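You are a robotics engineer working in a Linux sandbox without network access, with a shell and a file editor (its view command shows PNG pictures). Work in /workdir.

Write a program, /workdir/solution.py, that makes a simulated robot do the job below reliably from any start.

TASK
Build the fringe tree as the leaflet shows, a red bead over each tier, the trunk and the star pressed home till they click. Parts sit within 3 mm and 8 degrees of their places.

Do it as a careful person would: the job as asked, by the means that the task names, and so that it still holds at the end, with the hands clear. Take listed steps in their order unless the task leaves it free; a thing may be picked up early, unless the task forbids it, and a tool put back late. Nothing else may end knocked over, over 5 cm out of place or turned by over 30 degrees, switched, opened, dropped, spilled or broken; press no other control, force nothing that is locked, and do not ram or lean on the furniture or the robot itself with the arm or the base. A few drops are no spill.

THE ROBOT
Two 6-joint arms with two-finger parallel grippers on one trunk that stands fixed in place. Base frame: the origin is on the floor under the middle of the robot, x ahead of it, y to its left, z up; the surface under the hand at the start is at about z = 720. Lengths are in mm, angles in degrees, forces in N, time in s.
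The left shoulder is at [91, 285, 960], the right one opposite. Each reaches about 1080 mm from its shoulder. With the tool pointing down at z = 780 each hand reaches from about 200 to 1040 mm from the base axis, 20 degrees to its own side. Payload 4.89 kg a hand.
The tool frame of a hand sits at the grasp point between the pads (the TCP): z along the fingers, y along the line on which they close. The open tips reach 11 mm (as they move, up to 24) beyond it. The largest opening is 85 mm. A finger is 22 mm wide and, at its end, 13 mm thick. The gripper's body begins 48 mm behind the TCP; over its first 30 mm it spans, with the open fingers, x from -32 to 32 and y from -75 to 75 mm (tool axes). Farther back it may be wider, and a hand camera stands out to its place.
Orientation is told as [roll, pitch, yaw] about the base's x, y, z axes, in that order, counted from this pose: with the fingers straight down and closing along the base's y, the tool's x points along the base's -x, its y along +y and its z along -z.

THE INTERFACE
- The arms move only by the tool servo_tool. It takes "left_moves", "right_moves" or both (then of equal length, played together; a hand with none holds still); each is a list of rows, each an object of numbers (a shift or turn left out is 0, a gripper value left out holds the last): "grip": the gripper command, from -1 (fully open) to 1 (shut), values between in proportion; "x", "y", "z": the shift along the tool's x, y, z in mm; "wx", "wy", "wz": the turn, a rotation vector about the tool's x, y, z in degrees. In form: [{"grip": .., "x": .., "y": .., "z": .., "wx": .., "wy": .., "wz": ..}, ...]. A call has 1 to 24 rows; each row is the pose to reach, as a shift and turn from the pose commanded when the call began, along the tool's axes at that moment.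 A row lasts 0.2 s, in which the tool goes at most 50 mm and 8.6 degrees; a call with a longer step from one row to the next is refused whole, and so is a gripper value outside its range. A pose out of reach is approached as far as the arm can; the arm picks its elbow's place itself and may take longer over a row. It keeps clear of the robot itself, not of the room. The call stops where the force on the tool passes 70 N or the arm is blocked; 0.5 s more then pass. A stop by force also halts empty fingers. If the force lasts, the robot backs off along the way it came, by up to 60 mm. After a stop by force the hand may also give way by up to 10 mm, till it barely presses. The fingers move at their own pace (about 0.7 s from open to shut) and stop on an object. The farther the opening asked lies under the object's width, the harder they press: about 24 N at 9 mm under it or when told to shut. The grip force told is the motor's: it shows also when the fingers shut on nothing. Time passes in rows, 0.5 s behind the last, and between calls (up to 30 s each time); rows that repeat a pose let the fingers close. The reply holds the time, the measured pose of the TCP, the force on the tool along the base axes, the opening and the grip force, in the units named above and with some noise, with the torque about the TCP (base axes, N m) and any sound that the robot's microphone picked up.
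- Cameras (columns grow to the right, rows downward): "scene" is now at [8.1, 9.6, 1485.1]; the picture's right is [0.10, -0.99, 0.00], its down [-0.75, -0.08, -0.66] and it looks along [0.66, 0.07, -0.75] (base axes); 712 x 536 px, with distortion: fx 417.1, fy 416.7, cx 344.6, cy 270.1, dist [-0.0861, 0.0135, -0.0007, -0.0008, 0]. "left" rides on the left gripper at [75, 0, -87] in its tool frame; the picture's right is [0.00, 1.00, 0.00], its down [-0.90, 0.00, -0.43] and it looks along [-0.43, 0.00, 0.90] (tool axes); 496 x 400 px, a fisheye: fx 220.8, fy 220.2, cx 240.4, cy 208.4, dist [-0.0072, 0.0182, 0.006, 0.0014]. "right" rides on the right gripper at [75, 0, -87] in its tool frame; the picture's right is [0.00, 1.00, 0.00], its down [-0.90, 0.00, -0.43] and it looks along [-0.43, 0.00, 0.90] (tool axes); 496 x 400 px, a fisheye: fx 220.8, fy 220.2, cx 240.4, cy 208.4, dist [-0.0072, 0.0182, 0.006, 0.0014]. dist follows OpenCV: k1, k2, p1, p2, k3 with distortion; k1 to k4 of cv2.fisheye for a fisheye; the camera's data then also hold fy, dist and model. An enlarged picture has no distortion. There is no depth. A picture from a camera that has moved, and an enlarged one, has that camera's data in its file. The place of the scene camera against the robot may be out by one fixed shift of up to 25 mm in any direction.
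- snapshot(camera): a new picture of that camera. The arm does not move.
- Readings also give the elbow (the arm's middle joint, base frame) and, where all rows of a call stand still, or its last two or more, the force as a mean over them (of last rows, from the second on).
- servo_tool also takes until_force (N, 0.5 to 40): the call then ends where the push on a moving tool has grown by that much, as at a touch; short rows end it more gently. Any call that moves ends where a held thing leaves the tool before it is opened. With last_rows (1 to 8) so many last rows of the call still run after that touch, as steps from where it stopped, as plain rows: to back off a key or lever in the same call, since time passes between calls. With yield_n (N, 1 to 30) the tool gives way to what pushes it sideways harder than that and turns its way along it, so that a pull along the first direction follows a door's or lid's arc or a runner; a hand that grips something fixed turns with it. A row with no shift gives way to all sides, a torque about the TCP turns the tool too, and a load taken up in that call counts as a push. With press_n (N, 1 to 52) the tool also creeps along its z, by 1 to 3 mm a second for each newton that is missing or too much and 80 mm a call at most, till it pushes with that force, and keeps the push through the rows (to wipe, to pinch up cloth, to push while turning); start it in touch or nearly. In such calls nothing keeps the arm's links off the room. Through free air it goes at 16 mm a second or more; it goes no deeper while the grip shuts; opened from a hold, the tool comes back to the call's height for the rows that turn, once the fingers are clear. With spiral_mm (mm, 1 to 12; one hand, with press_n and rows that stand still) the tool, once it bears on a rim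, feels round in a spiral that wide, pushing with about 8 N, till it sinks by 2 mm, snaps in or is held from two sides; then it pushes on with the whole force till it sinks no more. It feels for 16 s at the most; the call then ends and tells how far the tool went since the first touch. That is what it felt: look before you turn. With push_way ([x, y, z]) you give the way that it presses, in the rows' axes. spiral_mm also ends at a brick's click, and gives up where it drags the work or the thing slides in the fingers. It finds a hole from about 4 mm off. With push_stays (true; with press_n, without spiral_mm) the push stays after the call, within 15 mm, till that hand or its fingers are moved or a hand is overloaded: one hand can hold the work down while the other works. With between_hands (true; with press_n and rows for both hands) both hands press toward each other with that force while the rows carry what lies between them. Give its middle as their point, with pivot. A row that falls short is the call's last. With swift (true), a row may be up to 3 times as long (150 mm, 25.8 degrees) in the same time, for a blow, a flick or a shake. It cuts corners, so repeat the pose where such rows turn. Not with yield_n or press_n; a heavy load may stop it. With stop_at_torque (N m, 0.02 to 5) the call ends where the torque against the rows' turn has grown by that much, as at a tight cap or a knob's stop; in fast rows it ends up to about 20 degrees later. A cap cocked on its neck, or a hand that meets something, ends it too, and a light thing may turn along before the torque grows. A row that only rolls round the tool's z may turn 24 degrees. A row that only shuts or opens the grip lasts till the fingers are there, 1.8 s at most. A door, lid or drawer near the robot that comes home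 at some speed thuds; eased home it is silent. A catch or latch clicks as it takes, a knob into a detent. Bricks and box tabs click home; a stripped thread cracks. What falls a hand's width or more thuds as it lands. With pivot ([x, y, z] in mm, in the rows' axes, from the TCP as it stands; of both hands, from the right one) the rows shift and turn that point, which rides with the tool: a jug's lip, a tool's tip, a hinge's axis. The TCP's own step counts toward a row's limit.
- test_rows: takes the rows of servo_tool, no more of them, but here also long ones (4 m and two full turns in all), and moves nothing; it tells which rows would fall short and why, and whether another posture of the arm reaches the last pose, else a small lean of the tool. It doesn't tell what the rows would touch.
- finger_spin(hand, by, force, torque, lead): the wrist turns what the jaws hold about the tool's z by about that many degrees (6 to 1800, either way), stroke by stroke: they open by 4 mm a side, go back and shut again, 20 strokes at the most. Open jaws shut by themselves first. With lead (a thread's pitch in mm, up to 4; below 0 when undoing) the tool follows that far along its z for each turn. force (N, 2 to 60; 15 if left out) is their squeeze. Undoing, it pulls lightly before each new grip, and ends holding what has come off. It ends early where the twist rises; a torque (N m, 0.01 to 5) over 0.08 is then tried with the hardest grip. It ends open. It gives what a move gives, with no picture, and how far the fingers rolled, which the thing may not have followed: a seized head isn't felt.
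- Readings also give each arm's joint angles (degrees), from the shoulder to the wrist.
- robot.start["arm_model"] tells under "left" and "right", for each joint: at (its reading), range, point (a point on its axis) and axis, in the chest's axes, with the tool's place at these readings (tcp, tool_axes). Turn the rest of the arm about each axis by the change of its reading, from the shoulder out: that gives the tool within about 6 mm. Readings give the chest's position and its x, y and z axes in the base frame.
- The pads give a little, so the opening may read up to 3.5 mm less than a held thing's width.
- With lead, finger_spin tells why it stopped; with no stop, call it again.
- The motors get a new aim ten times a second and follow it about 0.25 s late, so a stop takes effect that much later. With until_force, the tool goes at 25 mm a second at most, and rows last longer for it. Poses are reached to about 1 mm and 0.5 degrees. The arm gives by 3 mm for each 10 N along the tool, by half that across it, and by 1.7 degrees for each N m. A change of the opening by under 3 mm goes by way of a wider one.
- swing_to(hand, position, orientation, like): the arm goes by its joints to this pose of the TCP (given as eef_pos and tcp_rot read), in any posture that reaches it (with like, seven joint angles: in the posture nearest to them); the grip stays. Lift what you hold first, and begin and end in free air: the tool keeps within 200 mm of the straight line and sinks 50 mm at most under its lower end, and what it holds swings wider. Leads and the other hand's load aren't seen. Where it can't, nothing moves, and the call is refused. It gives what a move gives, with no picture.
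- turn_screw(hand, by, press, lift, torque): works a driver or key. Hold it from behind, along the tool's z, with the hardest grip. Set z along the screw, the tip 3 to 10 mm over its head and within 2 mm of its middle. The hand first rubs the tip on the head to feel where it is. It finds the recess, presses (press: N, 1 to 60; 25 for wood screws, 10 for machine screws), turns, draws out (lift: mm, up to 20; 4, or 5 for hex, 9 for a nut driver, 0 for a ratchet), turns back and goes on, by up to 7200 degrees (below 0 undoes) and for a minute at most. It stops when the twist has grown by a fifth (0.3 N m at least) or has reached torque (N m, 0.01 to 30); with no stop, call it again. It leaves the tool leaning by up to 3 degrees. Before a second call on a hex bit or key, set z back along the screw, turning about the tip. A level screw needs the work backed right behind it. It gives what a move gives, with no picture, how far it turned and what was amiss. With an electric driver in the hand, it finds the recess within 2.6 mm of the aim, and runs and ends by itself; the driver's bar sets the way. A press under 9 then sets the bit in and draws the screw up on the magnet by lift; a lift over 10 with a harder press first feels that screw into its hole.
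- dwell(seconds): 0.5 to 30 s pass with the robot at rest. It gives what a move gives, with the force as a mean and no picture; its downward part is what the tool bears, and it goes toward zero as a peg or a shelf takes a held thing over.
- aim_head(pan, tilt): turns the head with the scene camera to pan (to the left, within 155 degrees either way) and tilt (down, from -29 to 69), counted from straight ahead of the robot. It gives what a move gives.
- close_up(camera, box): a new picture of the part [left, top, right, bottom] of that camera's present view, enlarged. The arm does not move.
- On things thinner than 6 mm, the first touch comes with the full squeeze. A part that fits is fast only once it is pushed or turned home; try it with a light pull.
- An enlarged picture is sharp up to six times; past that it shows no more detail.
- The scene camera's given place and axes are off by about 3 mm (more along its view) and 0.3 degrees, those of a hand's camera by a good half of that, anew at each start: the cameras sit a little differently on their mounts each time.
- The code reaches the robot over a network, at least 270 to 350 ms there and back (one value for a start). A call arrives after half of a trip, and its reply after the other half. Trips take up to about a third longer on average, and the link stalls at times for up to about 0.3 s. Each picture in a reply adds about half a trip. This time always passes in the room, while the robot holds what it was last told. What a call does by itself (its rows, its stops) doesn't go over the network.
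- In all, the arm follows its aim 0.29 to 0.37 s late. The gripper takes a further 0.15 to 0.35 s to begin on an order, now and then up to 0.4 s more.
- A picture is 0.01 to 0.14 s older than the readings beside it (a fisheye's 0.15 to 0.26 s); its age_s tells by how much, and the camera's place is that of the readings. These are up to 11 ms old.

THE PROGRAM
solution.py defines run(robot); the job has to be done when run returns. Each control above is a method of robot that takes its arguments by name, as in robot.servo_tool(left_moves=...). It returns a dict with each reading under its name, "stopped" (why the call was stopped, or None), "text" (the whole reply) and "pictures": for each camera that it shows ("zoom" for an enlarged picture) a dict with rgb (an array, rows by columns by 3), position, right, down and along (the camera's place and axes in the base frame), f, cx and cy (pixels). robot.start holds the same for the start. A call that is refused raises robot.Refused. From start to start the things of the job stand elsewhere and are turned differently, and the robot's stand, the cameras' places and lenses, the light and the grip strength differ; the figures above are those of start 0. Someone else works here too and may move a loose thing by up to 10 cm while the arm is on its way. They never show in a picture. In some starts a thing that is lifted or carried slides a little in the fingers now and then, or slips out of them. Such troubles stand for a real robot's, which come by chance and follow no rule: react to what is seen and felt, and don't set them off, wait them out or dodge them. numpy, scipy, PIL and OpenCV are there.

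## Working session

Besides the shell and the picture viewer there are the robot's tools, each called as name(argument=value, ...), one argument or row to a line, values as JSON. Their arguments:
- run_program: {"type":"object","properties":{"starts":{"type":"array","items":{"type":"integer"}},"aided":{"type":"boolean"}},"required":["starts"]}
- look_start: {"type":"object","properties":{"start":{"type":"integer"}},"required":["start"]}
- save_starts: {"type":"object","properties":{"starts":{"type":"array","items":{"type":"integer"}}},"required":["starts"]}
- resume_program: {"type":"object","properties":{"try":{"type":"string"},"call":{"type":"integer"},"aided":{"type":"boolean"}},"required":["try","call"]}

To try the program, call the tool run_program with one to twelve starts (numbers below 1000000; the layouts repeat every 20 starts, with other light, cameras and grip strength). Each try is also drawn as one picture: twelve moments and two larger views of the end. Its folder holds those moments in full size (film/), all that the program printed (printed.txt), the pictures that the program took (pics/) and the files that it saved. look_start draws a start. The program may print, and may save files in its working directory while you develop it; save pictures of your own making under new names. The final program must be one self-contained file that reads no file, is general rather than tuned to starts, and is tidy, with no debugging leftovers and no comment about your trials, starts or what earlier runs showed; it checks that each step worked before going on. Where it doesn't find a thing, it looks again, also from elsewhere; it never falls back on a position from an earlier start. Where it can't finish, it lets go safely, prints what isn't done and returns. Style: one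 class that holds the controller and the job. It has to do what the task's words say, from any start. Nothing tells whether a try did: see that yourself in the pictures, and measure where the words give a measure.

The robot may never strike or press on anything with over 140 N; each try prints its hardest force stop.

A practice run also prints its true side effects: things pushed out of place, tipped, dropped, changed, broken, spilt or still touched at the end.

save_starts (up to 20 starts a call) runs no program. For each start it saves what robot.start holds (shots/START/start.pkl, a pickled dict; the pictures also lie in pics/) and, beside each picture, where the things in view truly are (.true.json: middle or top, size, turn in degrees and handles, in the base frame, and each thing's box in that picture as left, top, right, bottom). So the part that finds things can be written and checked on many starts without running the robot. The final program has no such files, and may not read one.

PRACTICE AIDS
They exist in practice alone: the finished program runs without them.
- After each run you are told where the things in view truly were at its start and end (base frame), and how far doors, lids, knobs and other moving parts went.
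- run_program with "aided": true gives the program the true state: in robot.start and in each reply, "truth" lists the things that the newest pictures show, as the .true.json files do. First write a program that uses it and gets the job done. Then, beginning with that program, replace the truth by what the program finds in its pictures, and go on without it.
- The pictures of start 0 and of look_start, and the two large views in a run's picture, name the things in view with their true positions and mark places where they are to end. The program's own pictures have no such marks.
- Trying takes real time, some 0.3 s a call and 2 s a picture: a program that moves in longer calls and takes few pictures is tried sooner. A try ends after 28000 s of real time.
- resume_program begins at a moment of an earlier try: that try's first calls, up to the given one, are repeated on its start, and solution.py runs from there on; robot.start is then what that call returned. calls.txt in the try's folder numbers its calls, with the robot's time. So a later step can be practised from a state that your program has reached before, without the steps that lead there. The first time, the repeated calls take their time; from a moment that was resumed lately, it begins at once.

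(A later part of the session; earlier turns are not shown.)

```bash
            return stand - axes @ (CAMERA_PLACE + distance * (CAMERA_AXES[2] - ahead * CAMERA_AXES[1])), axes

        heading = np.degrees(self.heading(hand, stand - self.arms[hand]['base']))
        side = -HANDS[hand]
        readings = []
        for turn, lean, distance, ahead in ((50, 50, 330, .3), (50, 50, 190, 0), (110, 0, 200, .15), (190, 25, 190, 0)):
            options = [stance(heading + side * (turn + extra), lean, distance + further, ahead)
                       for further in (0, 60, 130) for extra in (0, -20, 20, 40, 60)]
            options = [pose for pose in options if self.clearance(hand, *pose) > 25]
            if not options:
                continue
            self.travel(*options[0], opening=85)
            view = self.zoom(hand, stand, 100 if not readings else 70)
            place, _, share = self.fit([view], 'stand', stand, np.eye(3), (50, 50, 30, .01, .01, .01), 45)
            if share < .6:
                raise RuntimeError('the %s camera does not find the stand' % hand)
            readings.append((view, place))
            stand = place
        if len(readings) < 3:
            raise RuntimeError('the %s arm cannot look round the stand' % hand)
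        rows, values = [np.diag([1e-3] * 3 + [1 / 3] * 3 + [1 / .25] * 3 + [1 / .003])], [np.zeros(10)]
        for view, place in readings:
            ray = place - view['place']
            weight = (np.eye(3) - .8 * np.outer(unit(ray), unit(ray))) / .15
            turning = np.radians(np.cross(view['axes'], ray)).T
            rows.append(weight @ np.column_stack([np.eye(3), -view['axes'].T, -turning, ray]))
            values.append(weight @ (place - stand))
        rows, values = np.vstack(rows), np.concatenate(values)
        solution = np.linalg.lstsq(rows, values, rcond=None)[0]
        self.residual = rows @ solution - values
        if np.abs(self.residual).max() > 8:
            raise RuntimeError('the stand moved while the %s camera measured it' % hand)
        self.mount_error[hand] += solution[3:9]
        self.stand = stand + solution[:3]
        self.table = self.stand[2] - STAND_TOP

    def align_scene(self):
        """Shifts the scene camera so that it sees the stand where the hand measured it."""
        self.park()
        view = self.zoom('scene', self.stand, 100)
        place, _, share = self.fit([view], 'stand', self.stand, np.eye(3), (50, 50, 50, .01, .01, .01), 45)
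        if share < .6 or np.linalg.norm(self.mount_error['scene'][:3] + self.stand - place) > 45:
            raise RuntimeError('the scene camera does not see the stand where the hand did')
        self.mount_error['scene'][:3] += self.stand - place

    # ------------------------------------------------------------------ picking up

    @staticmethod
    def grasp_pose(name, place, axes):
        """The tool's pose that sets the lower corner of the pads on a part's axis."""
        width, height = GRASPS[name]
        tool = axes @ leaning(0)
        tip = np.sqrt(57.15 ** 2 - (width / 2 - 5.1) ** 2) - 32.9
        return place + axes[:, 2] * height - tool @ [-11, 0, tip], tool

    def plan_pick(self, things):
        """Chooses a part, an arm and the side from which it comes."""
        options = []
        for thing in things:
            spins = (0, 180) if thing['name'] == 'star' else range(0, 360, 10)
            for hand in HANDS:
                for spin in spins:
                    axes = thing['axes'] @ turned(UP * spin)
                    place, tool = self.grasp_pose(thing['name'], thing['place'], axes)
                    ease = min(self.skeleton(hand, place + UP * rise, tool)[1] for rise in (0, 280))
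                    if ease > 0:
                        gap = self.clearance(hand, place, tool, thing)
                        toward = tool[:2, 2] @ unit(place - self.arms[hand]['base'])[:2]
                        score = min(gap, 28) + 12 * ease + 10 * (hand == self.hand) + 3 * toward
                        options.append((score, gap, thing, hand, axes))
        options.sort(key=lambda option: -option[0])
        for _, gap, thing, hand, axes in [option for option in options if option[1] > 2][:1]:
            return thing, hand, axes
        raise RuntimeError('no arm can get at the %s' % things[0]['name'])

    def locate(self, thing, axes, reach):
        """Measures a loose part with the hand camera; returns its axes."""
        name, place = thing['name'], thing['place']
        size, centre, span = self.framing(name)
        view = self.zoom(self.hand, place + axes[:, 2] * centre, size + reach)
        slack = (40, 40, .3, .3, .3, 15 if name == 'star' else .01)
        place, axes, share = self.fit([view], name, place, axes, slack, reach, span)
        if share < .5:
            raise RuntimeError('the %s is not where it was' % name)
        thing['place'] = place
        return axes

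    @staticmethod
    def framing(name):
        """The half size and the middle of what a hand camera should take in of a part, and the heights to fit."""
        if name in TIERS:
            return TIERS[name][0] * .8, 0, (-99, 99)
        return {'bead': (14, 7, (-99, 99)), 'star': (32, 35, (-99, 99)), 'trunk': (35, 80, (FOOT, 138))}[name]

    def pick(self, name):
        if not self.loose(name):
            raise RuntimeError('no %s is to be seen' % name)
        thing, hand, axes = self.plan_pick(self.loose(name))
        self.use(hand)
        width = GRASPS[name][0]
        place, tool = self.grasp_pose(name, thing['place'], axes)
        back = axes[:, 0] * (-70 if name == 'trunk' else -25)
        self.travel(place + back + UP * (90 if name == 'trunk' else 110), tool, opening=width + 18)
        axes = self.locate(thing, axes, 30)
        place, tool = self.grasp_pose(name, thing['place'], axes)
        self.move(place + (back * .5 + UP * 15 if name == 'trunk' else UP * (45 if name == 'star' else 22)), tool)
        axes = self.locate(thing, axes, 6)
        place, tool = self.grasp_pose(name, thing['place'], axes)
        self.move(place + UP * 3, tool, 50)
        self.move(place, tool, 10, until_force=4)
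        self.settle(place, tool, .8)
        self.set_opening(SHUT)
        if not width - 4.5 < self.opening() < width + 2.5:
            raise RuntimeError('the fingers missed the %s' % name)
        self.things.remove(thing)
        self.hold(name, thing['place'], axes)
        rise = {'trunk': FOOT + 6, 'star': 16}.get(name, 0)
        if rise:
            self.move(self.pose()[0] + UP * rise, tool, 25)

    def hold(self, name, place, axes):
        origin, tool = self.pose()
        self.held = (name, tool.T @ (place - origin), tool.T @ axes)

    def load(self):
        """The pose of the held part."""
        origin, tool = self.pose()
        return origin + tool @ self.held[1], tool @ self.held[2]

    def carrying(self, place, axes):
        """The tool's pose that gives the held part a pose."""
        tool = axes @ self.held[2].T
        return place - tool @ self.held[1], tool

    def inspect(self, *views):
        """Measures how the part lies in the fingers."""
        name = self.held[0]
        if self.opening() < GRASPS[name][0] - 5:
            raise RuntimeError('the %s slipped out of the fingers' % name)
        place, axes = self.load()
        size, centre, span = self.framing(name)
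        views = [self.zoom(self.hand, place + axes[:, 2] * centre, size + 8), *views]
        slack = (4, 1, 3, 1, 6, 1 if name == 'star' else .01)
        place, axes, share = self.fit(views, name, place, axes, slack, 7, span)
        if share < .4:
            raise RuntimeError('the %s is not seen in the fingers' % name)
        self.hold(name, place, axes)

    # ------------------------------------------------------------------ building

    def plan_approach(self, top, seat, back):
        """The level axes in which the held part comes to the tree: at ease, clear and with little turning."""
        hand, options = self.hand, []
        origin, tool = self.pose()
        for azimuth in range(0, 360, 10):
            axes = turned(UP * azimuth)
            poses = [self.carrying(place, axes) for place in (top - axes[:, 0] * back, top, seat)]
            ease = min(self.skeleton(hand, *pose)[1] for pose in poses)
            if ease > 0:
                gap = min(self.clearance(hand, *poses[0]), self.clearance(hand, *poses[2], target=self.trunk or True) + 12)
                score = min(gap, 20) + 20 * ease - .15 * len(self.swing((origin, tool), poses[0], 1e3))
                if self.held[0] == 'star':
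                    score -= 40 * abs(axes[:2, 0] @ unit(top[:2]))
                options.append((score, azimuth))
        if not options:
            raise RuntimeError('the %s arm cannot reach the tree' % hand)
        return turned(UP * max(options)[1])

    def on_trunk(self, height):
        return self.trunk[0] + self.trunk[1][:, 2] * height

    def find_tip(self, reach):
        """Measures the top of the trunk with the hand camera."""
        view = self.zoom(self.hand, self.on_trunk(TRUNK - 15), 30 + reach)
        low = max(COLLAR_TOP + self.stack + 1, TRUNK - 75)
        place, axes, share = self.fit([view], 'trunk', *self.trunk, (30, 30, .4, .3, .3, .01), reach, (low, TRUNK))
        if share < .45:
            raise RuntimeError('the top of the trunk is not where it was')
        self.trunk = (place, axes)
        self.stand = np.r_[place[:2], self.stand[2]]

    def lower(self, place, axes, speed, force):
        """Lowers the held part till it meets a force; returns how far short of the place it is."""
        self.move(*self.carrying(place, axes), speed, until_force=force)
        return self.load()[0][2] - place[2]

    def press(self, force):
        """Presses the held part straight down; tells whether it clicked."""
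        way = self.pose()[1].T @ -UP
        self.play([self.pose()] * 10, press_n=force, push_way=[float(value) for value in way])
        return self.clicked

    def let_go(self):
        name = self.held[0]
        self.held = None
        self.set_opening(GRASPS[name][0] + 16)
        place, tool = self.pose()
        self.move(place - tool[:, 2] * 70, speed=100)

    def plant_trunk(self):
        self.pick('trunk')
        axes = self.plan_approach(self.stand + UP * 35, self.stand - UP * FOOT, 45)
        self.travel(*self.carrying(self.stand + UP * 35 - axes[:, 0] * 45, axes))
        self.inspect()
        view = self.zoom(self.hand, self.stand, 85)
        self.stand, _, share = self.fit([view], 'stand', self.stand, np.eye(3), (40, 40, .2, .01, .01, .01), 25)
        if share < .4:
            raise RuntimeError('the stand is not where it was')
        self.move(*self.carrying(self.stand + UP * 4, axes), 60)
        self.settle(*self.carrying(self.stand + UP * 4, axes))
        self.clicked = False
        self.lower(self.stand - UP * 6, axes, 8, 6)
        self.lower(self.stand - UP * FOOT, axes, 12, 8)
        for force in (15, 25, 35):
            if self.press(force):
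                break
        self.trunk = (self.stand - UP * FOOT, np.eye(3))
        self.let_go()

    def thread(self, name):
        """Leads a tier or a bead down the trunk to the top of the stack."""
        self.pick(name)
        radius, skirt = (TIERS[name][0], TIERS[name][1] - HUB) if name in TIERS else (20, 0)
        seat = COLLAR_TOP + self.stack
        over, back = TRUNK + skirt + 18, 60 + radius * .75
        axes = self.plan_approach(self.on_trunk(over), self.on_trunk(seat), back)
        self.travel(*self.carrying(self.on_trunk(over) - axes[:, 0] * back, axes))
        self.inspect()
        self.find_tip(10)
        way = [self.pose()] + [self.carrying(self.on_trunk(height), axes) for height in (over, TRUNK + 4)]
        self.play(self.line(*way[:2], 100) + self.line(*way[1:], 60) + way[-1:])
        self.settle(*way[-1])
        self.lower(self.on_trunk(SHOULDER + 3), axes, 12, 4)
        self.lower(self.on_trunk(SHOULDER - 6), axes, 8, 6)
        self.lower(self.on_trunk(seat + 4), axes, 25, 8)
        short = self.lower(self.on_trunk(seat - 3), axes, 6, 4) - 3
        if abs(short) > 3:
            raise RuntimeError('the %s did not reach its seat' % name)
        self.stack += HUB if name in TIERS else BEAD
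        self.let_go()

    def crown(self):
        self.pick('star')
        axes = self.plan_approach(self.on_trunk(TRUNK + 18), self.on_trunk(SHOULDER), 85)
        self.travel(*self.carrying(self.on_trunk(TRUNK + 18) - axes[:, 0] * 85, axes))
        self.inspect()
        self.find_tip(10)
        self.move(*self.carrying(self.on_trunk(TRUNK + 18), axes), 80)
        self.zoom('scene', self.on_trunk(TRUNK + 25), 60)
        self.move(*self.carrying(self.on_trunk(TRUNK + 4), axes), 40)
        self.settle(*self.carrying(self.on_trunk(TRUNK + 4), axes))
        self.clicked = False
        self.lower(self.on_trunk(SHOULDER), axes, 6, 6)
        for force in (10, 18, 28):
            if self.press(force):
                break
        self.let_go()

    def prepare(self):
        for hand in HANDS:
            self.hand = hand
            self.park()
        self.call('aim_head', pan=0, tilt=49)
        self.survey()
        for hand in HANDS:
            self.calibrate(hand)
        self.align_scene()
        self.survey()

    def build(self):
        self.prepare()
        self.plant_trunk()
        for tier in TIERS:
            self.thread(tier)
            self.thread('bead')
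        self.crown()
        self.park()


def run(robot):
    FringeTree(robot).build()
E
cat > t_survey.py <<'E'
import pickle,glob,json,time,sys
from core import *
from an import load
from tr import truth
from PIL import Image
class Fake:
    def __init__(s,n): s.start=pickle.load(open(f'shots/{n}/start.pkl','rb'))
NM={'spacer bead':'bead','tree trunk':'trunk','wooden star':'star','tree stand':'stand'}
def make(n,pic=None):
    j=FringeTree(Fake(n)); pic=pic or j.lenses['scene']
    j.park=lambda:None; j.snapshot=lambda c:j.prepared(pic,'scene'); j.survey(); return j
def check(n,j):
    T=[(NM.get(t['name'],t['name'].replace(' fringe','')),np.array(t['centre'][:2])) for t in truth(n)]
    T=[t for t in T if t[0] in SHAPES]
    F=[(t['name'],t['place'][:2]) for t in j.things]+([('stand',j.stand[:2])] if j.stand is not None else [])
    E=[];miss=[]
    for nm,p in T:
        c=[(np.linalg.norm(q-p),i) for i,(k,q) in enumerate(F) if k==nm]
        if c and min(c)[0]<45: E.append(F.pop(min(c)[1])[1]-p)
        else: miss.append((nm,p))
    E=np.array(E); print(n,'bias',E.mean(0).round(),'max',np.abs(E-E.mean(0)).max().round(),'miss',miss,'extra',[(k,q.round()) for k,q in F])
if __name__=='__main__':
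    for n in range(20): check(n,make(n))
    ims=[]
    for d in sorted(glob.glob('runs/007*')):
        n=int(d.split('start')[1]); t=time.time(); j=make(n,load(d+'/pics/008_scene')); check(n,j); ims.append(np.clip(j.unknown*2,0,255)[::-1,::-1])
    print(time.time()-t)
    Image.fromarray(np.vstack([np.hstack(ims[i:i+4]) for i in range(0,12,4)]).astype('u1')).save('/tmp/a.png')
E
python t_survey.py
```

```text
0 bias [-14.  -6.] max 4.0 miss [('trunk', array([ 826., -186.]))] extra []
1 bias [ 6. 12.] max 2.0 miss [] extra []
2 bias [11. -4.] max 7.0 miss [('trunk', array([ 666., -330.]))] extra []
3 bias [5. 3.] max 3.0 miss [('trunk', array([ 791., -383.]))] extra []
4 bias [16.  1.] max 3.0 miss [] extra []
5 bias [-11.  -7.] max 3.0 miss [] extra []
6 bias [-5. -6.] max 2.0 miss [('trunk', array([ 718., -288.])), ('star', array([ 652., -243.]))] extra []
7 bias [-5. 11.] max 4.0 miss [('trunk', array([ 763., -342.]))] extra []
8 bias [ 7. -4.] max 6.0 miss [('trunk', array([ 680., -262.]))] extra []
9 bias [-2.  7.] max 2.0 miss [] extra []
10 bias [-10. -12.] max 5.0 miss [] extra []
11 bias [ -0. -14.] max 5.0 miss [('trunk', array([ 810., -265.]))] extra []
12 bias [-8. 17.] max 4.0 miss [] extra []
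13 bias [14.  6.] max 4.0 miss [] extra []
14 bias [-5. -6.] max 4.0 miss [('trunk', array([ 739., -356.]))] extra []
15 bias [ 0. 13.] max 2.0 miss [('star', array([ 518., -188.]))] extra []
16 bias [-13.  13.] max 4.0 miss [] extra []
17 bias [-17. -13.] max 4.0 miss [] extra []
18 bias [-13.   2.] max 4.0 miss [] extra []
19 bias [ 5. -3.] max 3.0 miss [] extra []
0 bias [-14.  -5.] max 4.0 miss [] extra []
1 bias [ 6. 13.] max 3.0 miss [] extra []
10 bias [-10. -11.] max 5.0 miss [] extra []
12 bias [-6. 17.] max 3.0 miss [] extra []
16 bias [-13.  13.] max 2.0 miss [('trunk', array([ 688., -276.]))] extra []
17 bias [-17. -13.] max 4.0 miss [] extra []
18 bias [-12.   3.] max 3.0 miss [('trunk', array([614., -87.]))] extra []
2 bias [ 9. -3.] max 7.0 miss [('trunk', array([ 666., -330.]))] extra []
3 bias [5. 3.] max 3.0 miss [('trunk', array([ 791., -383.]))] extra []
5 bias [-12.  -7.] max 3.0 miss [] extra []
7 bias [-5. 11.] max 5.0 miss [('trunk', array([ 763., -342.]))] extra []
9 bias [-2.  7.] max 2.0 miss [('star', array([ 517., -187.]))] extra []
1.1507306098937988
```

```bash
cd /workdir && ls -la && wc -l core.py && sed -n 1,330p core.py
```

```text
total 112
drwxr-xr-x  6 agent agent  4096 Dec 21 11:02 .
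drwxr-xr-x 22 root  root   4096 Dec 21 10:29 ..
-rw-r--r--  1 agent agent  1339 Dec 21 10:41 an.py
-rw-r--r--  1 agent agent  3951 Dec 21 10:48 base.py
-rw-r--r--  1 agent agent 49164 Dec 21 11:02 core.py
-rw-r--r--  1 agent agent   456 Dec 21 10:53 exp.py
-rw-r--r--  1 agent agent   521 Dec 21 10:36 mont.py
drwxr-xr-x  2 agent agent  4096 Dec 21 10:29 pics
drwxr-xr-x 19 agent agent  4096 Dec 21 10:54 runs
-rw-r--r--  1 agent agent  1168 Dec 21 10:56 seg.py
drwxr-xr-x 22 agent agent  4096 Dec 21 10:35 shots
-rw-r--r--  1 agent agent  4407 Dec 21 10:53 solution.py
drwxr-xr-x  3 agent agent  4096 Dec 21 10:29 start0
-rw-r--r--  1 agent agent  1487 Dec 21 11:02 t_survey.py
-rw-r--r--  1 agent agent   710 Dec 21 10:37 tr.py
938 core.py
"""Builds the fringe tree: trunk, five tiers with a bead over each, and the star.

The scene camera maps the table; a hand camera measures each part by fitting its
outline, on the table and again in the fingers. Parts are held with the hand
leaning, so that the trunk passes in front of the gripper while a part is led
all the way down to its seat.
"""
import cv2
import numpy as np
from scipy import ndimage
from scipy.spatial.transform import Rotation

HANDS = {'left': 1, 'right': -1}
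UP = np.array([0., 0., 1.])
TOOL_DOWN = np.diag([-1., 1., -1.])
CAMERA_PLACE = np.array([75., 0., -87.])
CAMERA_AXES = np.array([[0., 1., 0.], [-.9026, 0., -.4304], [-.4304, 0., .9026]])
LEAN = 50.
SHUT = 0.

# The kit, in mm. A part's origin is the lower end of its bore or foot.
TIERS = {'largest tier': (66., 48.), 'large tier': (57., 44.), 'medium tier': (48., 40.),
         'small tier': (39., 36.), 'smallest tier': (30., 33.)}
HUB, BEAD = 12., 15.
STAND_TOP, HOLDER_TOP = 46., 30.
FOOT, COLLAR_TOP, SHOULDER, TRUNK = 24., 64., 201.5, 212.

# Colours as log(red / green), log(blue / green) against the table's grey.
COLOURS = {'red': (1.1, -.15), 'tan': (.25, -.35), 'green': (-.35, -.45), 'brown': (.45, -.45),
           'yellow': (.25, -1.2), 'plaster': (.04, -.08)}

# The hand as spheres (x, y, z, radius) in tool axes, without its fingertips.
HAND_BODY = np.array(
    [(0, side * y, z, r) for side in (-1, 1)
     for y, z, r in ((42, -20, 14), (70, -38, 17), (72, -62, 17), (68, -86, 17), (20, -35, 20), (20, -70, 27))]
    + [(0, 0, z, 40) for z in (-110, -150, -190)]
    + [(-40, 0, -98, 21), (-40, 0, -122, 21), (84, 0, -104, 23), (55, 0, -116, 10)], float)


def lathe(*profile):
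    """Points on the rings (radius, z) of a convex turned body."""
    angle = np.linspace(0, 2 * np.pi, 60, endpoint=False)
    return np.vstack([np.column_stack([r * np.cos(angle), r * np.sin(angle), np.full(60, z)])
                      for r, z in profile])


def star_point(index):
    """The corners of one of the star's five points."""
    angle = np.radians(72 * index + np.array([-36, 0, 36, 0]))
    radius = np.array([13.3, 28, 13.3, 0])
    return np.array([(r * np.sin(a), y, 31 + r * np.cos(a)) for r, a in zip(radius, angle) for y in (-6, 6)])


# A shape is a list of convex pieces (points, colour, 1 for a solid or -1 for a hole).
SHAPES = {
    'stand': [(lathe((56.2, 0)), 'plaster', 1)],
    'bead': [(lathe((7.3, 0), (9.4, 3), (10.3, 6), (10.3, 9), (9.4, 12), (7.3, BEAD)), 'red', 1),
             (lathe((4.5, BEAD - 1.1)), 'red', -1)],
    'trunk': [(lathe((4, 0), (5, 1), (5, FOOT)), 'brown', 1), (lathe((9, FOOT), (9, COLLAR_TOP)), 'brown', 1)]
    + [(lathe((4, low), (4, high)), 'brown', 1) for low, high in ((COLLAR_TOP, 140), (140, SHOULDER))]
    + [(lathe((2.5, SHOULDER), (2.5, TRUNK - 1.4), (1.3, TRUNK)), 'brown', 1)],
    'star': [(star_point(i), 'yellow', 1) for i in range(5)] + [(lathe((8, 0), (8, 11.5), (5, 17)), 'yellow', 1)],
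    **{name: [(lathe((12.5, 2), (12.5, HUB - 1.4), (11.1, HUB)), 'tan', 1),
              (lathe((15, 0), (radius, HUB - height + 1)), 'green', 1)]
       for name, (radius, height) in TIERS.items()},
}

# For each part: its width between the pads, and the height at which their lower corner meets its axis.
GRASPS = {'bead': (20.5, 1.2), 'trunk': (8., COLLAR_TOP + 2.5), 'star': (12., 19.),
          **{name: (25., 3.2) for name in TIERS}}


def unit(vector):
    return vector / np.linalg.norm(vector, axis=-1, keepdims=True)


def turned(vector):
    """The rotation matrix of a rotation vector in degrees."""
    return Rotation.from_rotvec(vector, degrees=True).as_matrix()


def turn_of(matrix):
    return Rotation.from_matrix(matrix).as_rotvec(degrees=True)


def leaning(azimuth, lean=LEAN):
    """Tool axes with the fingers leaning toward the azimuth and the camera on top."""
    return turned(UP * azimuth) @ turned([0, -lean, 0]) @ np.diag([1., -1., -1.])


def azimuth_of(axes):
    return np.degrees(np.arctan2(axes[0, 1], -axes[1, 1]))


def tilt_of(axes):
    return np.degrees(np.arccos(np.clip(axes[2, 2], -1, 1)))


class FringeTree:
    """The controller and the job."""

    def __init__(self, robot):
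        self.robot = robot
        self.state = dict(robot.start)
        self.lenses = dict(robot.start['pictures'])
        self.arms = {hand: self.measure_arm(robot.start['arm_model'][hand]) for hand in HANDS}
        self.mount_error = {camera: np.zeros(6) for camera in self.lenses}
        self.grey = {camera: self.grey_of(view) for camera, view in self.lenses.items()}
        self.table = 720.
        self.things = []
        self.holder = []
        self.unknown = None
        self.stand = None
        self.trunk = None
        self.stack = 0.
        self.hand = 'right'
        self.held = None
        self.clicked = False

    # ------------------------------------------------------------------ motion

    def call(self, control, **arguments):
        reply = getattr(self.robot, control)(**arguments)
        self.state.update(reply)
        self.clicked |= 'click' in reply['text']
        return reply

    def pose(self, hand=None):
        hand = hand or self.hand
        axes = Rotation.from_euler('xyz', self.state[hand + '_tcp_rot'], degrees=True).as_matrix() @ TOOL_DOWN
        return np.array(self.state[hand + '_eef_pos'], float), axes

    def opening(self):
        return self.state[self.hand + '_gripper_width']

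    def rows_for(self, poses, opening=None):
        origin, axes = self.pose()
        rows = []
        for place, aim in poses:
            values = np.r_[axes.T @ (place - origin), turn_of(axes.T @ aim)]
            rows.append(dict(zip(('x', 'y', 'z', 'wx', 'wy', 'wz'), map(float, values))))
            if opening is not None:
                rows[-1]['grip'] = float(np.clip(1 - opening / 42.5, -1, 1))
        return rows

    def play(self, poses, opening=None, **options):
        """Runs through the poses, a row each; tells whether the arm was stopped on the way."""
        calls = int(np.ceil(len(poses) / 22))
        for indices in np.array_split(np.arange(len(poses)), calls):
            rows = self.rows_for([poses[i] for i in indices], opening)
            if self.call('servo_tool', **{self.hand + '_moves': rows}, **options)['stopped']:
                return True
        return False

    @staticmethod
    def line(start, end, speed):
        """Poses a row apart on the straight way between two poses."""
        turn = turn_of(start[1].T @ end[1])
        count = int(np.ceil(max(np.linalg.norm(end[0] - start[0]) * 5 / speed, np.linalg.norm(turn) / 7, 1e-3)))
        return [(start[0] + (end[0] - start[0]) * t, start[1] @ turned(turn * t))
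                for t in np.arange(1, count + 1) / count]

    def move(self, place, axes=None, speed=120., opening=None, **options):
        """A straight move that comes to rest; tells whether it was stopped."""
        start = self.pose()
        poses = self.line(start, (place, start[1] if axes is None else axes), speed)
        return self.play(poses + poses[-1:], opening, **options)

    def settle(self, place, axes, tolerance=.6):
        """Corrects what is left of the arm's error after a move."""
        for _ in range(3):
            error = place - self.pose()[0]
            if np.linalg.norm(error * [1, 1, .7]) < tolerance:
                break
            self.move(place, axes, 40)

    def set_opening(self, opening):
        self.play([self.pose()], opening)

    def swing(self, start, end, speed):
        """Poses that take the wrist round the shoulder without winding it past its stop."""
        arm = self.arms[self.hand]
        polar, wound = [], []
        for place, axes in (start, end):
            wrist = place - axes[:, 2] * arm['hand'] - arm['base']
            polar.append(np.array([np.hypot(*wrist[:2]), np.arctan2(wrist[1], wrist[0])]))
            heading = np.degrees(self.heading(self.hand, wrist))
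            wound.append(heading + (azimuth_of(axes) - heading) % 360)
        spin = wound[1] - wound[0]
        rest = turn_of(start[1].T @ turned(-UP * spin) @ end[1])

        def at(t):
            axes = turned(UP * spin * t) @ start[1] @ turned(rest * t)
            radius, angle = polar[0] + (polar[1] - polar[0]) * t
            place = arm['base'] + radius * np.array([np.cos(angle), np.sin(angle), 0]) + axes[:, 2] * arm['hand']
            place[2] = start[0][2] + (end[0][2] - start[0][2]) * t
            return place, axes

        longest = np.linalg.norm(np.diff([at(t)[0] for t in np.linspace(0, 1, 11)], axis=0), axis=1).max() * 10
        count = int(np.ceil(max(longest * 5 / speed, np.hypot(spin, np.linalg.norm(rest)) / 7.5, 1e-3)))
        return [at(t) for t in np.arange(1, count + 1) / count]

    def route(self, place, axes, speed):
        """The lowest way up, over and down to a pose that keeps clear of everything."""
        start = self.pose()
        for height in np.arange(max(start[0][2], place[2]), self.table + 520, 40):
            first, last = (np.r_[start[0][:2], height], start[1]), (np.r_[place[:2], height], axes)
            over = self.swing(first, last, speed)
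            margin = min(30, self.clearance(self.hand, *first), self.clearance(self.hand, *last)) - 3
            if all(self.clearance(self.hand, *pose) > max(margin, 12) for pose in over):
                rise = self.line(start, first, speed) if height > start[0][2] + 1 else []
                return rise + over + self.line(last, (place, axes), speed)
        raise RuntimeError('there is no free way for the %s arm' % self.hand)

    def travel(self, place, axes, opening=None):
        poses = self.route(place, axes, 130 if self.held else 210)
        if self.play(poses + poses[-1:], opening) or np.linalg.norm(self.pose()[0] - place) > 10:
            raise RuntimeError('the %s arm was stopped on its way' % self.hand)

    def park(self):
        """Takes the working arm up and aside, out of the scene camera's view of the table."""
        side = HANDS[self.hand]
        place = self.arms[self.hand]['base'] + [540, side * 150, 240]
        if np.linalg.norm(self.pose()[0] - place) > 15:
            self.travel(place, leaning(180 + side * 100, 0))

    def use(self, hand):
        if hand != self.hand:
            self.park()
            self.hand = hand

    # ------------------------------------------------------------------ reach and clearance

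    def measure_arm(self, model):
        point, axis = np.array(model['point']), np.array(model['axis'])
        along = point - np.outer((point - point[0]) @ axis[1], axis[1])
        wrist = point[6] + axis[6] * ((point[5] - point[6]) @ axis[6])
        return {'base': point[0] + self.state['chest position'],
                'upper': np.linalg.norm(along[3] - along[1]), 'fore': np.linalg.norm(along[4] - along[3]),
                'offset': abs((point[5] - point[0]) @ axis[1]), 'link': np.linalg.norm(wrist - point[5]),
                'hand': np.linalg.norm(wrist - model['tcp'])}

    def heading(self, hand, wrist):
        offset = min(1, self.arms[hand]['offset'] / np.hypot(*wrist[:2]))
        return np.arctan2(wrist[1], wrist[0]) + HANDS[hand] * np.arcsin(offset)

    def skeleton(self, hand, place, axes):
        """The hand and arm as spheres, and the ease of the posture: 1 at best, under 0 out of reach."""
        arm = self.arms[hand]
        wrist = place - axes[:, 2] * arm['hand']
        heading = self.heading(hand, wrist - arm['base'])
        across = np.array([-np.sin(heading), np.cos(heading), 0])
        link = unit(np.cross(axes[:, 2], across))
        middle = wrist - link * arm['link']
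        outer = middle + across * HANDS[hand] * arm['offset']
        span = np.linalg.norm(outer - arm['base'])
        out = (outer - arm['base']) / span
        foot = np.clip((span ** 2 + arm['upper'] ** 2 - arm['fore'] ** 2) / (2 * span), -arm['upper'], arm['upper'])
        elbow = arm['base'] + out * foot + np.cross(out, across) * np.sqrt(arm['upper'] ** 2 - foot ** 2)
        inward = -across * HANDS[hand] * arm['offset']
        bones = [(wrist + axes[:, 2] * 40, wrist - axes[:, 2] * 20, 3), (wrist, middle - link * 20, 4),
                 (middle, outer - inward * .15, 5), (outer, elbow, 10), (elbow + inward, arm['base'] + inward, 6)]
        spheres = [np.column_stack([place + HAND_BODY[:, :3] @ axes.T, HAND_BODY[:, 3]])]
        spheres += [np.column_stack([np.linspace(a, b, n), np.full(n, 45)]) for a, b, n in bones]
        wind = abs((azimuth_of(axes) - np.degrees(heading) + 180) % 360 - 180)
        ahead = (outer - arm['base']) @ np.cross(across, UP)
        ease = min(1, (arm['upper'] + arm['fore'] - 12 - span) / 60, (ahead - 130) / 120, (wind - 12) / 15)
        return np.vstack(spheres), ease

    def obstacles(self, ignore=None):
        """Everything known on the table as upright cylinders (x, y, radius, top)."""
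        found = [(0, 0, 140, 1700)] + [(*arm['base'][:2], 90, arm['base'][2]) for arm in self.arms.values()]
        found += [(*place[:2], 43, self.table + HOLDER_TOP + 10) for place in self.holder]
        if self.stand is not None:
            found.append((*self.stand[:2], 63, self.stand[2]))
        if self.trunk:
            place = self.trunk[0]
            found.append((*place[:2], 9, place[2] + TRUNK))
            if self.stack:
                found.append((*place[:2], 67, place[2] + COLLAR_TOP + min(self.stack, 15)))
                found.append((*place[:2], 45, place[2] + COLLAR_TOP + self.stack))
        for thing in self.things:
            if thing is not ignore:
                found += self.bulk(thing['name'], thing['place'], thing['axes'])
        return np.array(found, float)

    @staticmethod
    def bulk(name, place, axes):
        """A part as a few upright cylinders."""
        if name in TIERS:
            radius, height = TIERS[name]
            rings = [(radius, HUB - height * .7), (radius * .65, HUB - height * .45), (radius * .35 + 5, HUB)]
        else:
            rings = {'bead': [(11, BEAD)], 'star': [(28, 40), (10, 59)],
                     'trunk': [(9, z) for z in np.linspace(0, TRUNK, 9)]}[name]
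        slant = np.hypot(*axes[2, :2])
        return [(*(place + axes[:, 2] * z)[:2], r, place[2] + axes[2, 2] * z + r * slant) for r, z in rings]

    def clearance(self, hand, place, axes, target=None):
        """The least gap in mm between the arm, with its load, and the table, the things and the other arm.

        With a target, the fingers are at work on it or on the tree, and don't count.
        """
        spheres, ease = self.skeleton(hand, place, axes)
        if ease < 0:
            return -100.
        spheres = spheres[:-6]
        if target is None:
            tips = [(0, y, 10, 18) for y in (-1, 1) * np.array(self.state[hand + '_gripper_width'] / 2)]
            tips += self.load_spheres() if hand == self.hand else []
            tips = np.array(tips, float)
            spheres = np.vstack([np.column_stack([place + tips[:, :3] @ axes.T, tips[:, 3]]), spheres])
        posts = self.obstacles(target)
        aside = np.linalg.norm(spheres[:, None, :2] - posts[:, :2], axis=2) - posts[:, 2]
        gaps = np.hypot(aside.clip(0), (spheres[:, None, 2] - posts[:, 3]).clip(0)).min(axis=1)
        other = next(name for name in HANDS if name != hand)
        beside = self.skeleton(other, *self.pose(other))[0]
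        apart = (np.linalg.norm(spheres[:, None, :3] - beside[:, :3], axis=2) - beside[:, 3]).min(axis=1) - 25
        gaps = np.minimum.reduce([gaps, apart, spheres[:, 2] - self.table + 10, self.gap_to_unknown(spheres)])
        return float((gaps - spheres[:, 3]).min())

    def load_spheres(self):
        if not self.held:
            return []
        name, place, axes = self.held
        if name in TIERS:
            radius, height = TIERS[name]
            points = [(*point, 12) for point in lathe((radius - 10, HUB - height + 10))[::6]]
        else:
            points = {'bead': [(0, 0, 7, 12)], 'star': [(0, 0, 28, 30)],
```

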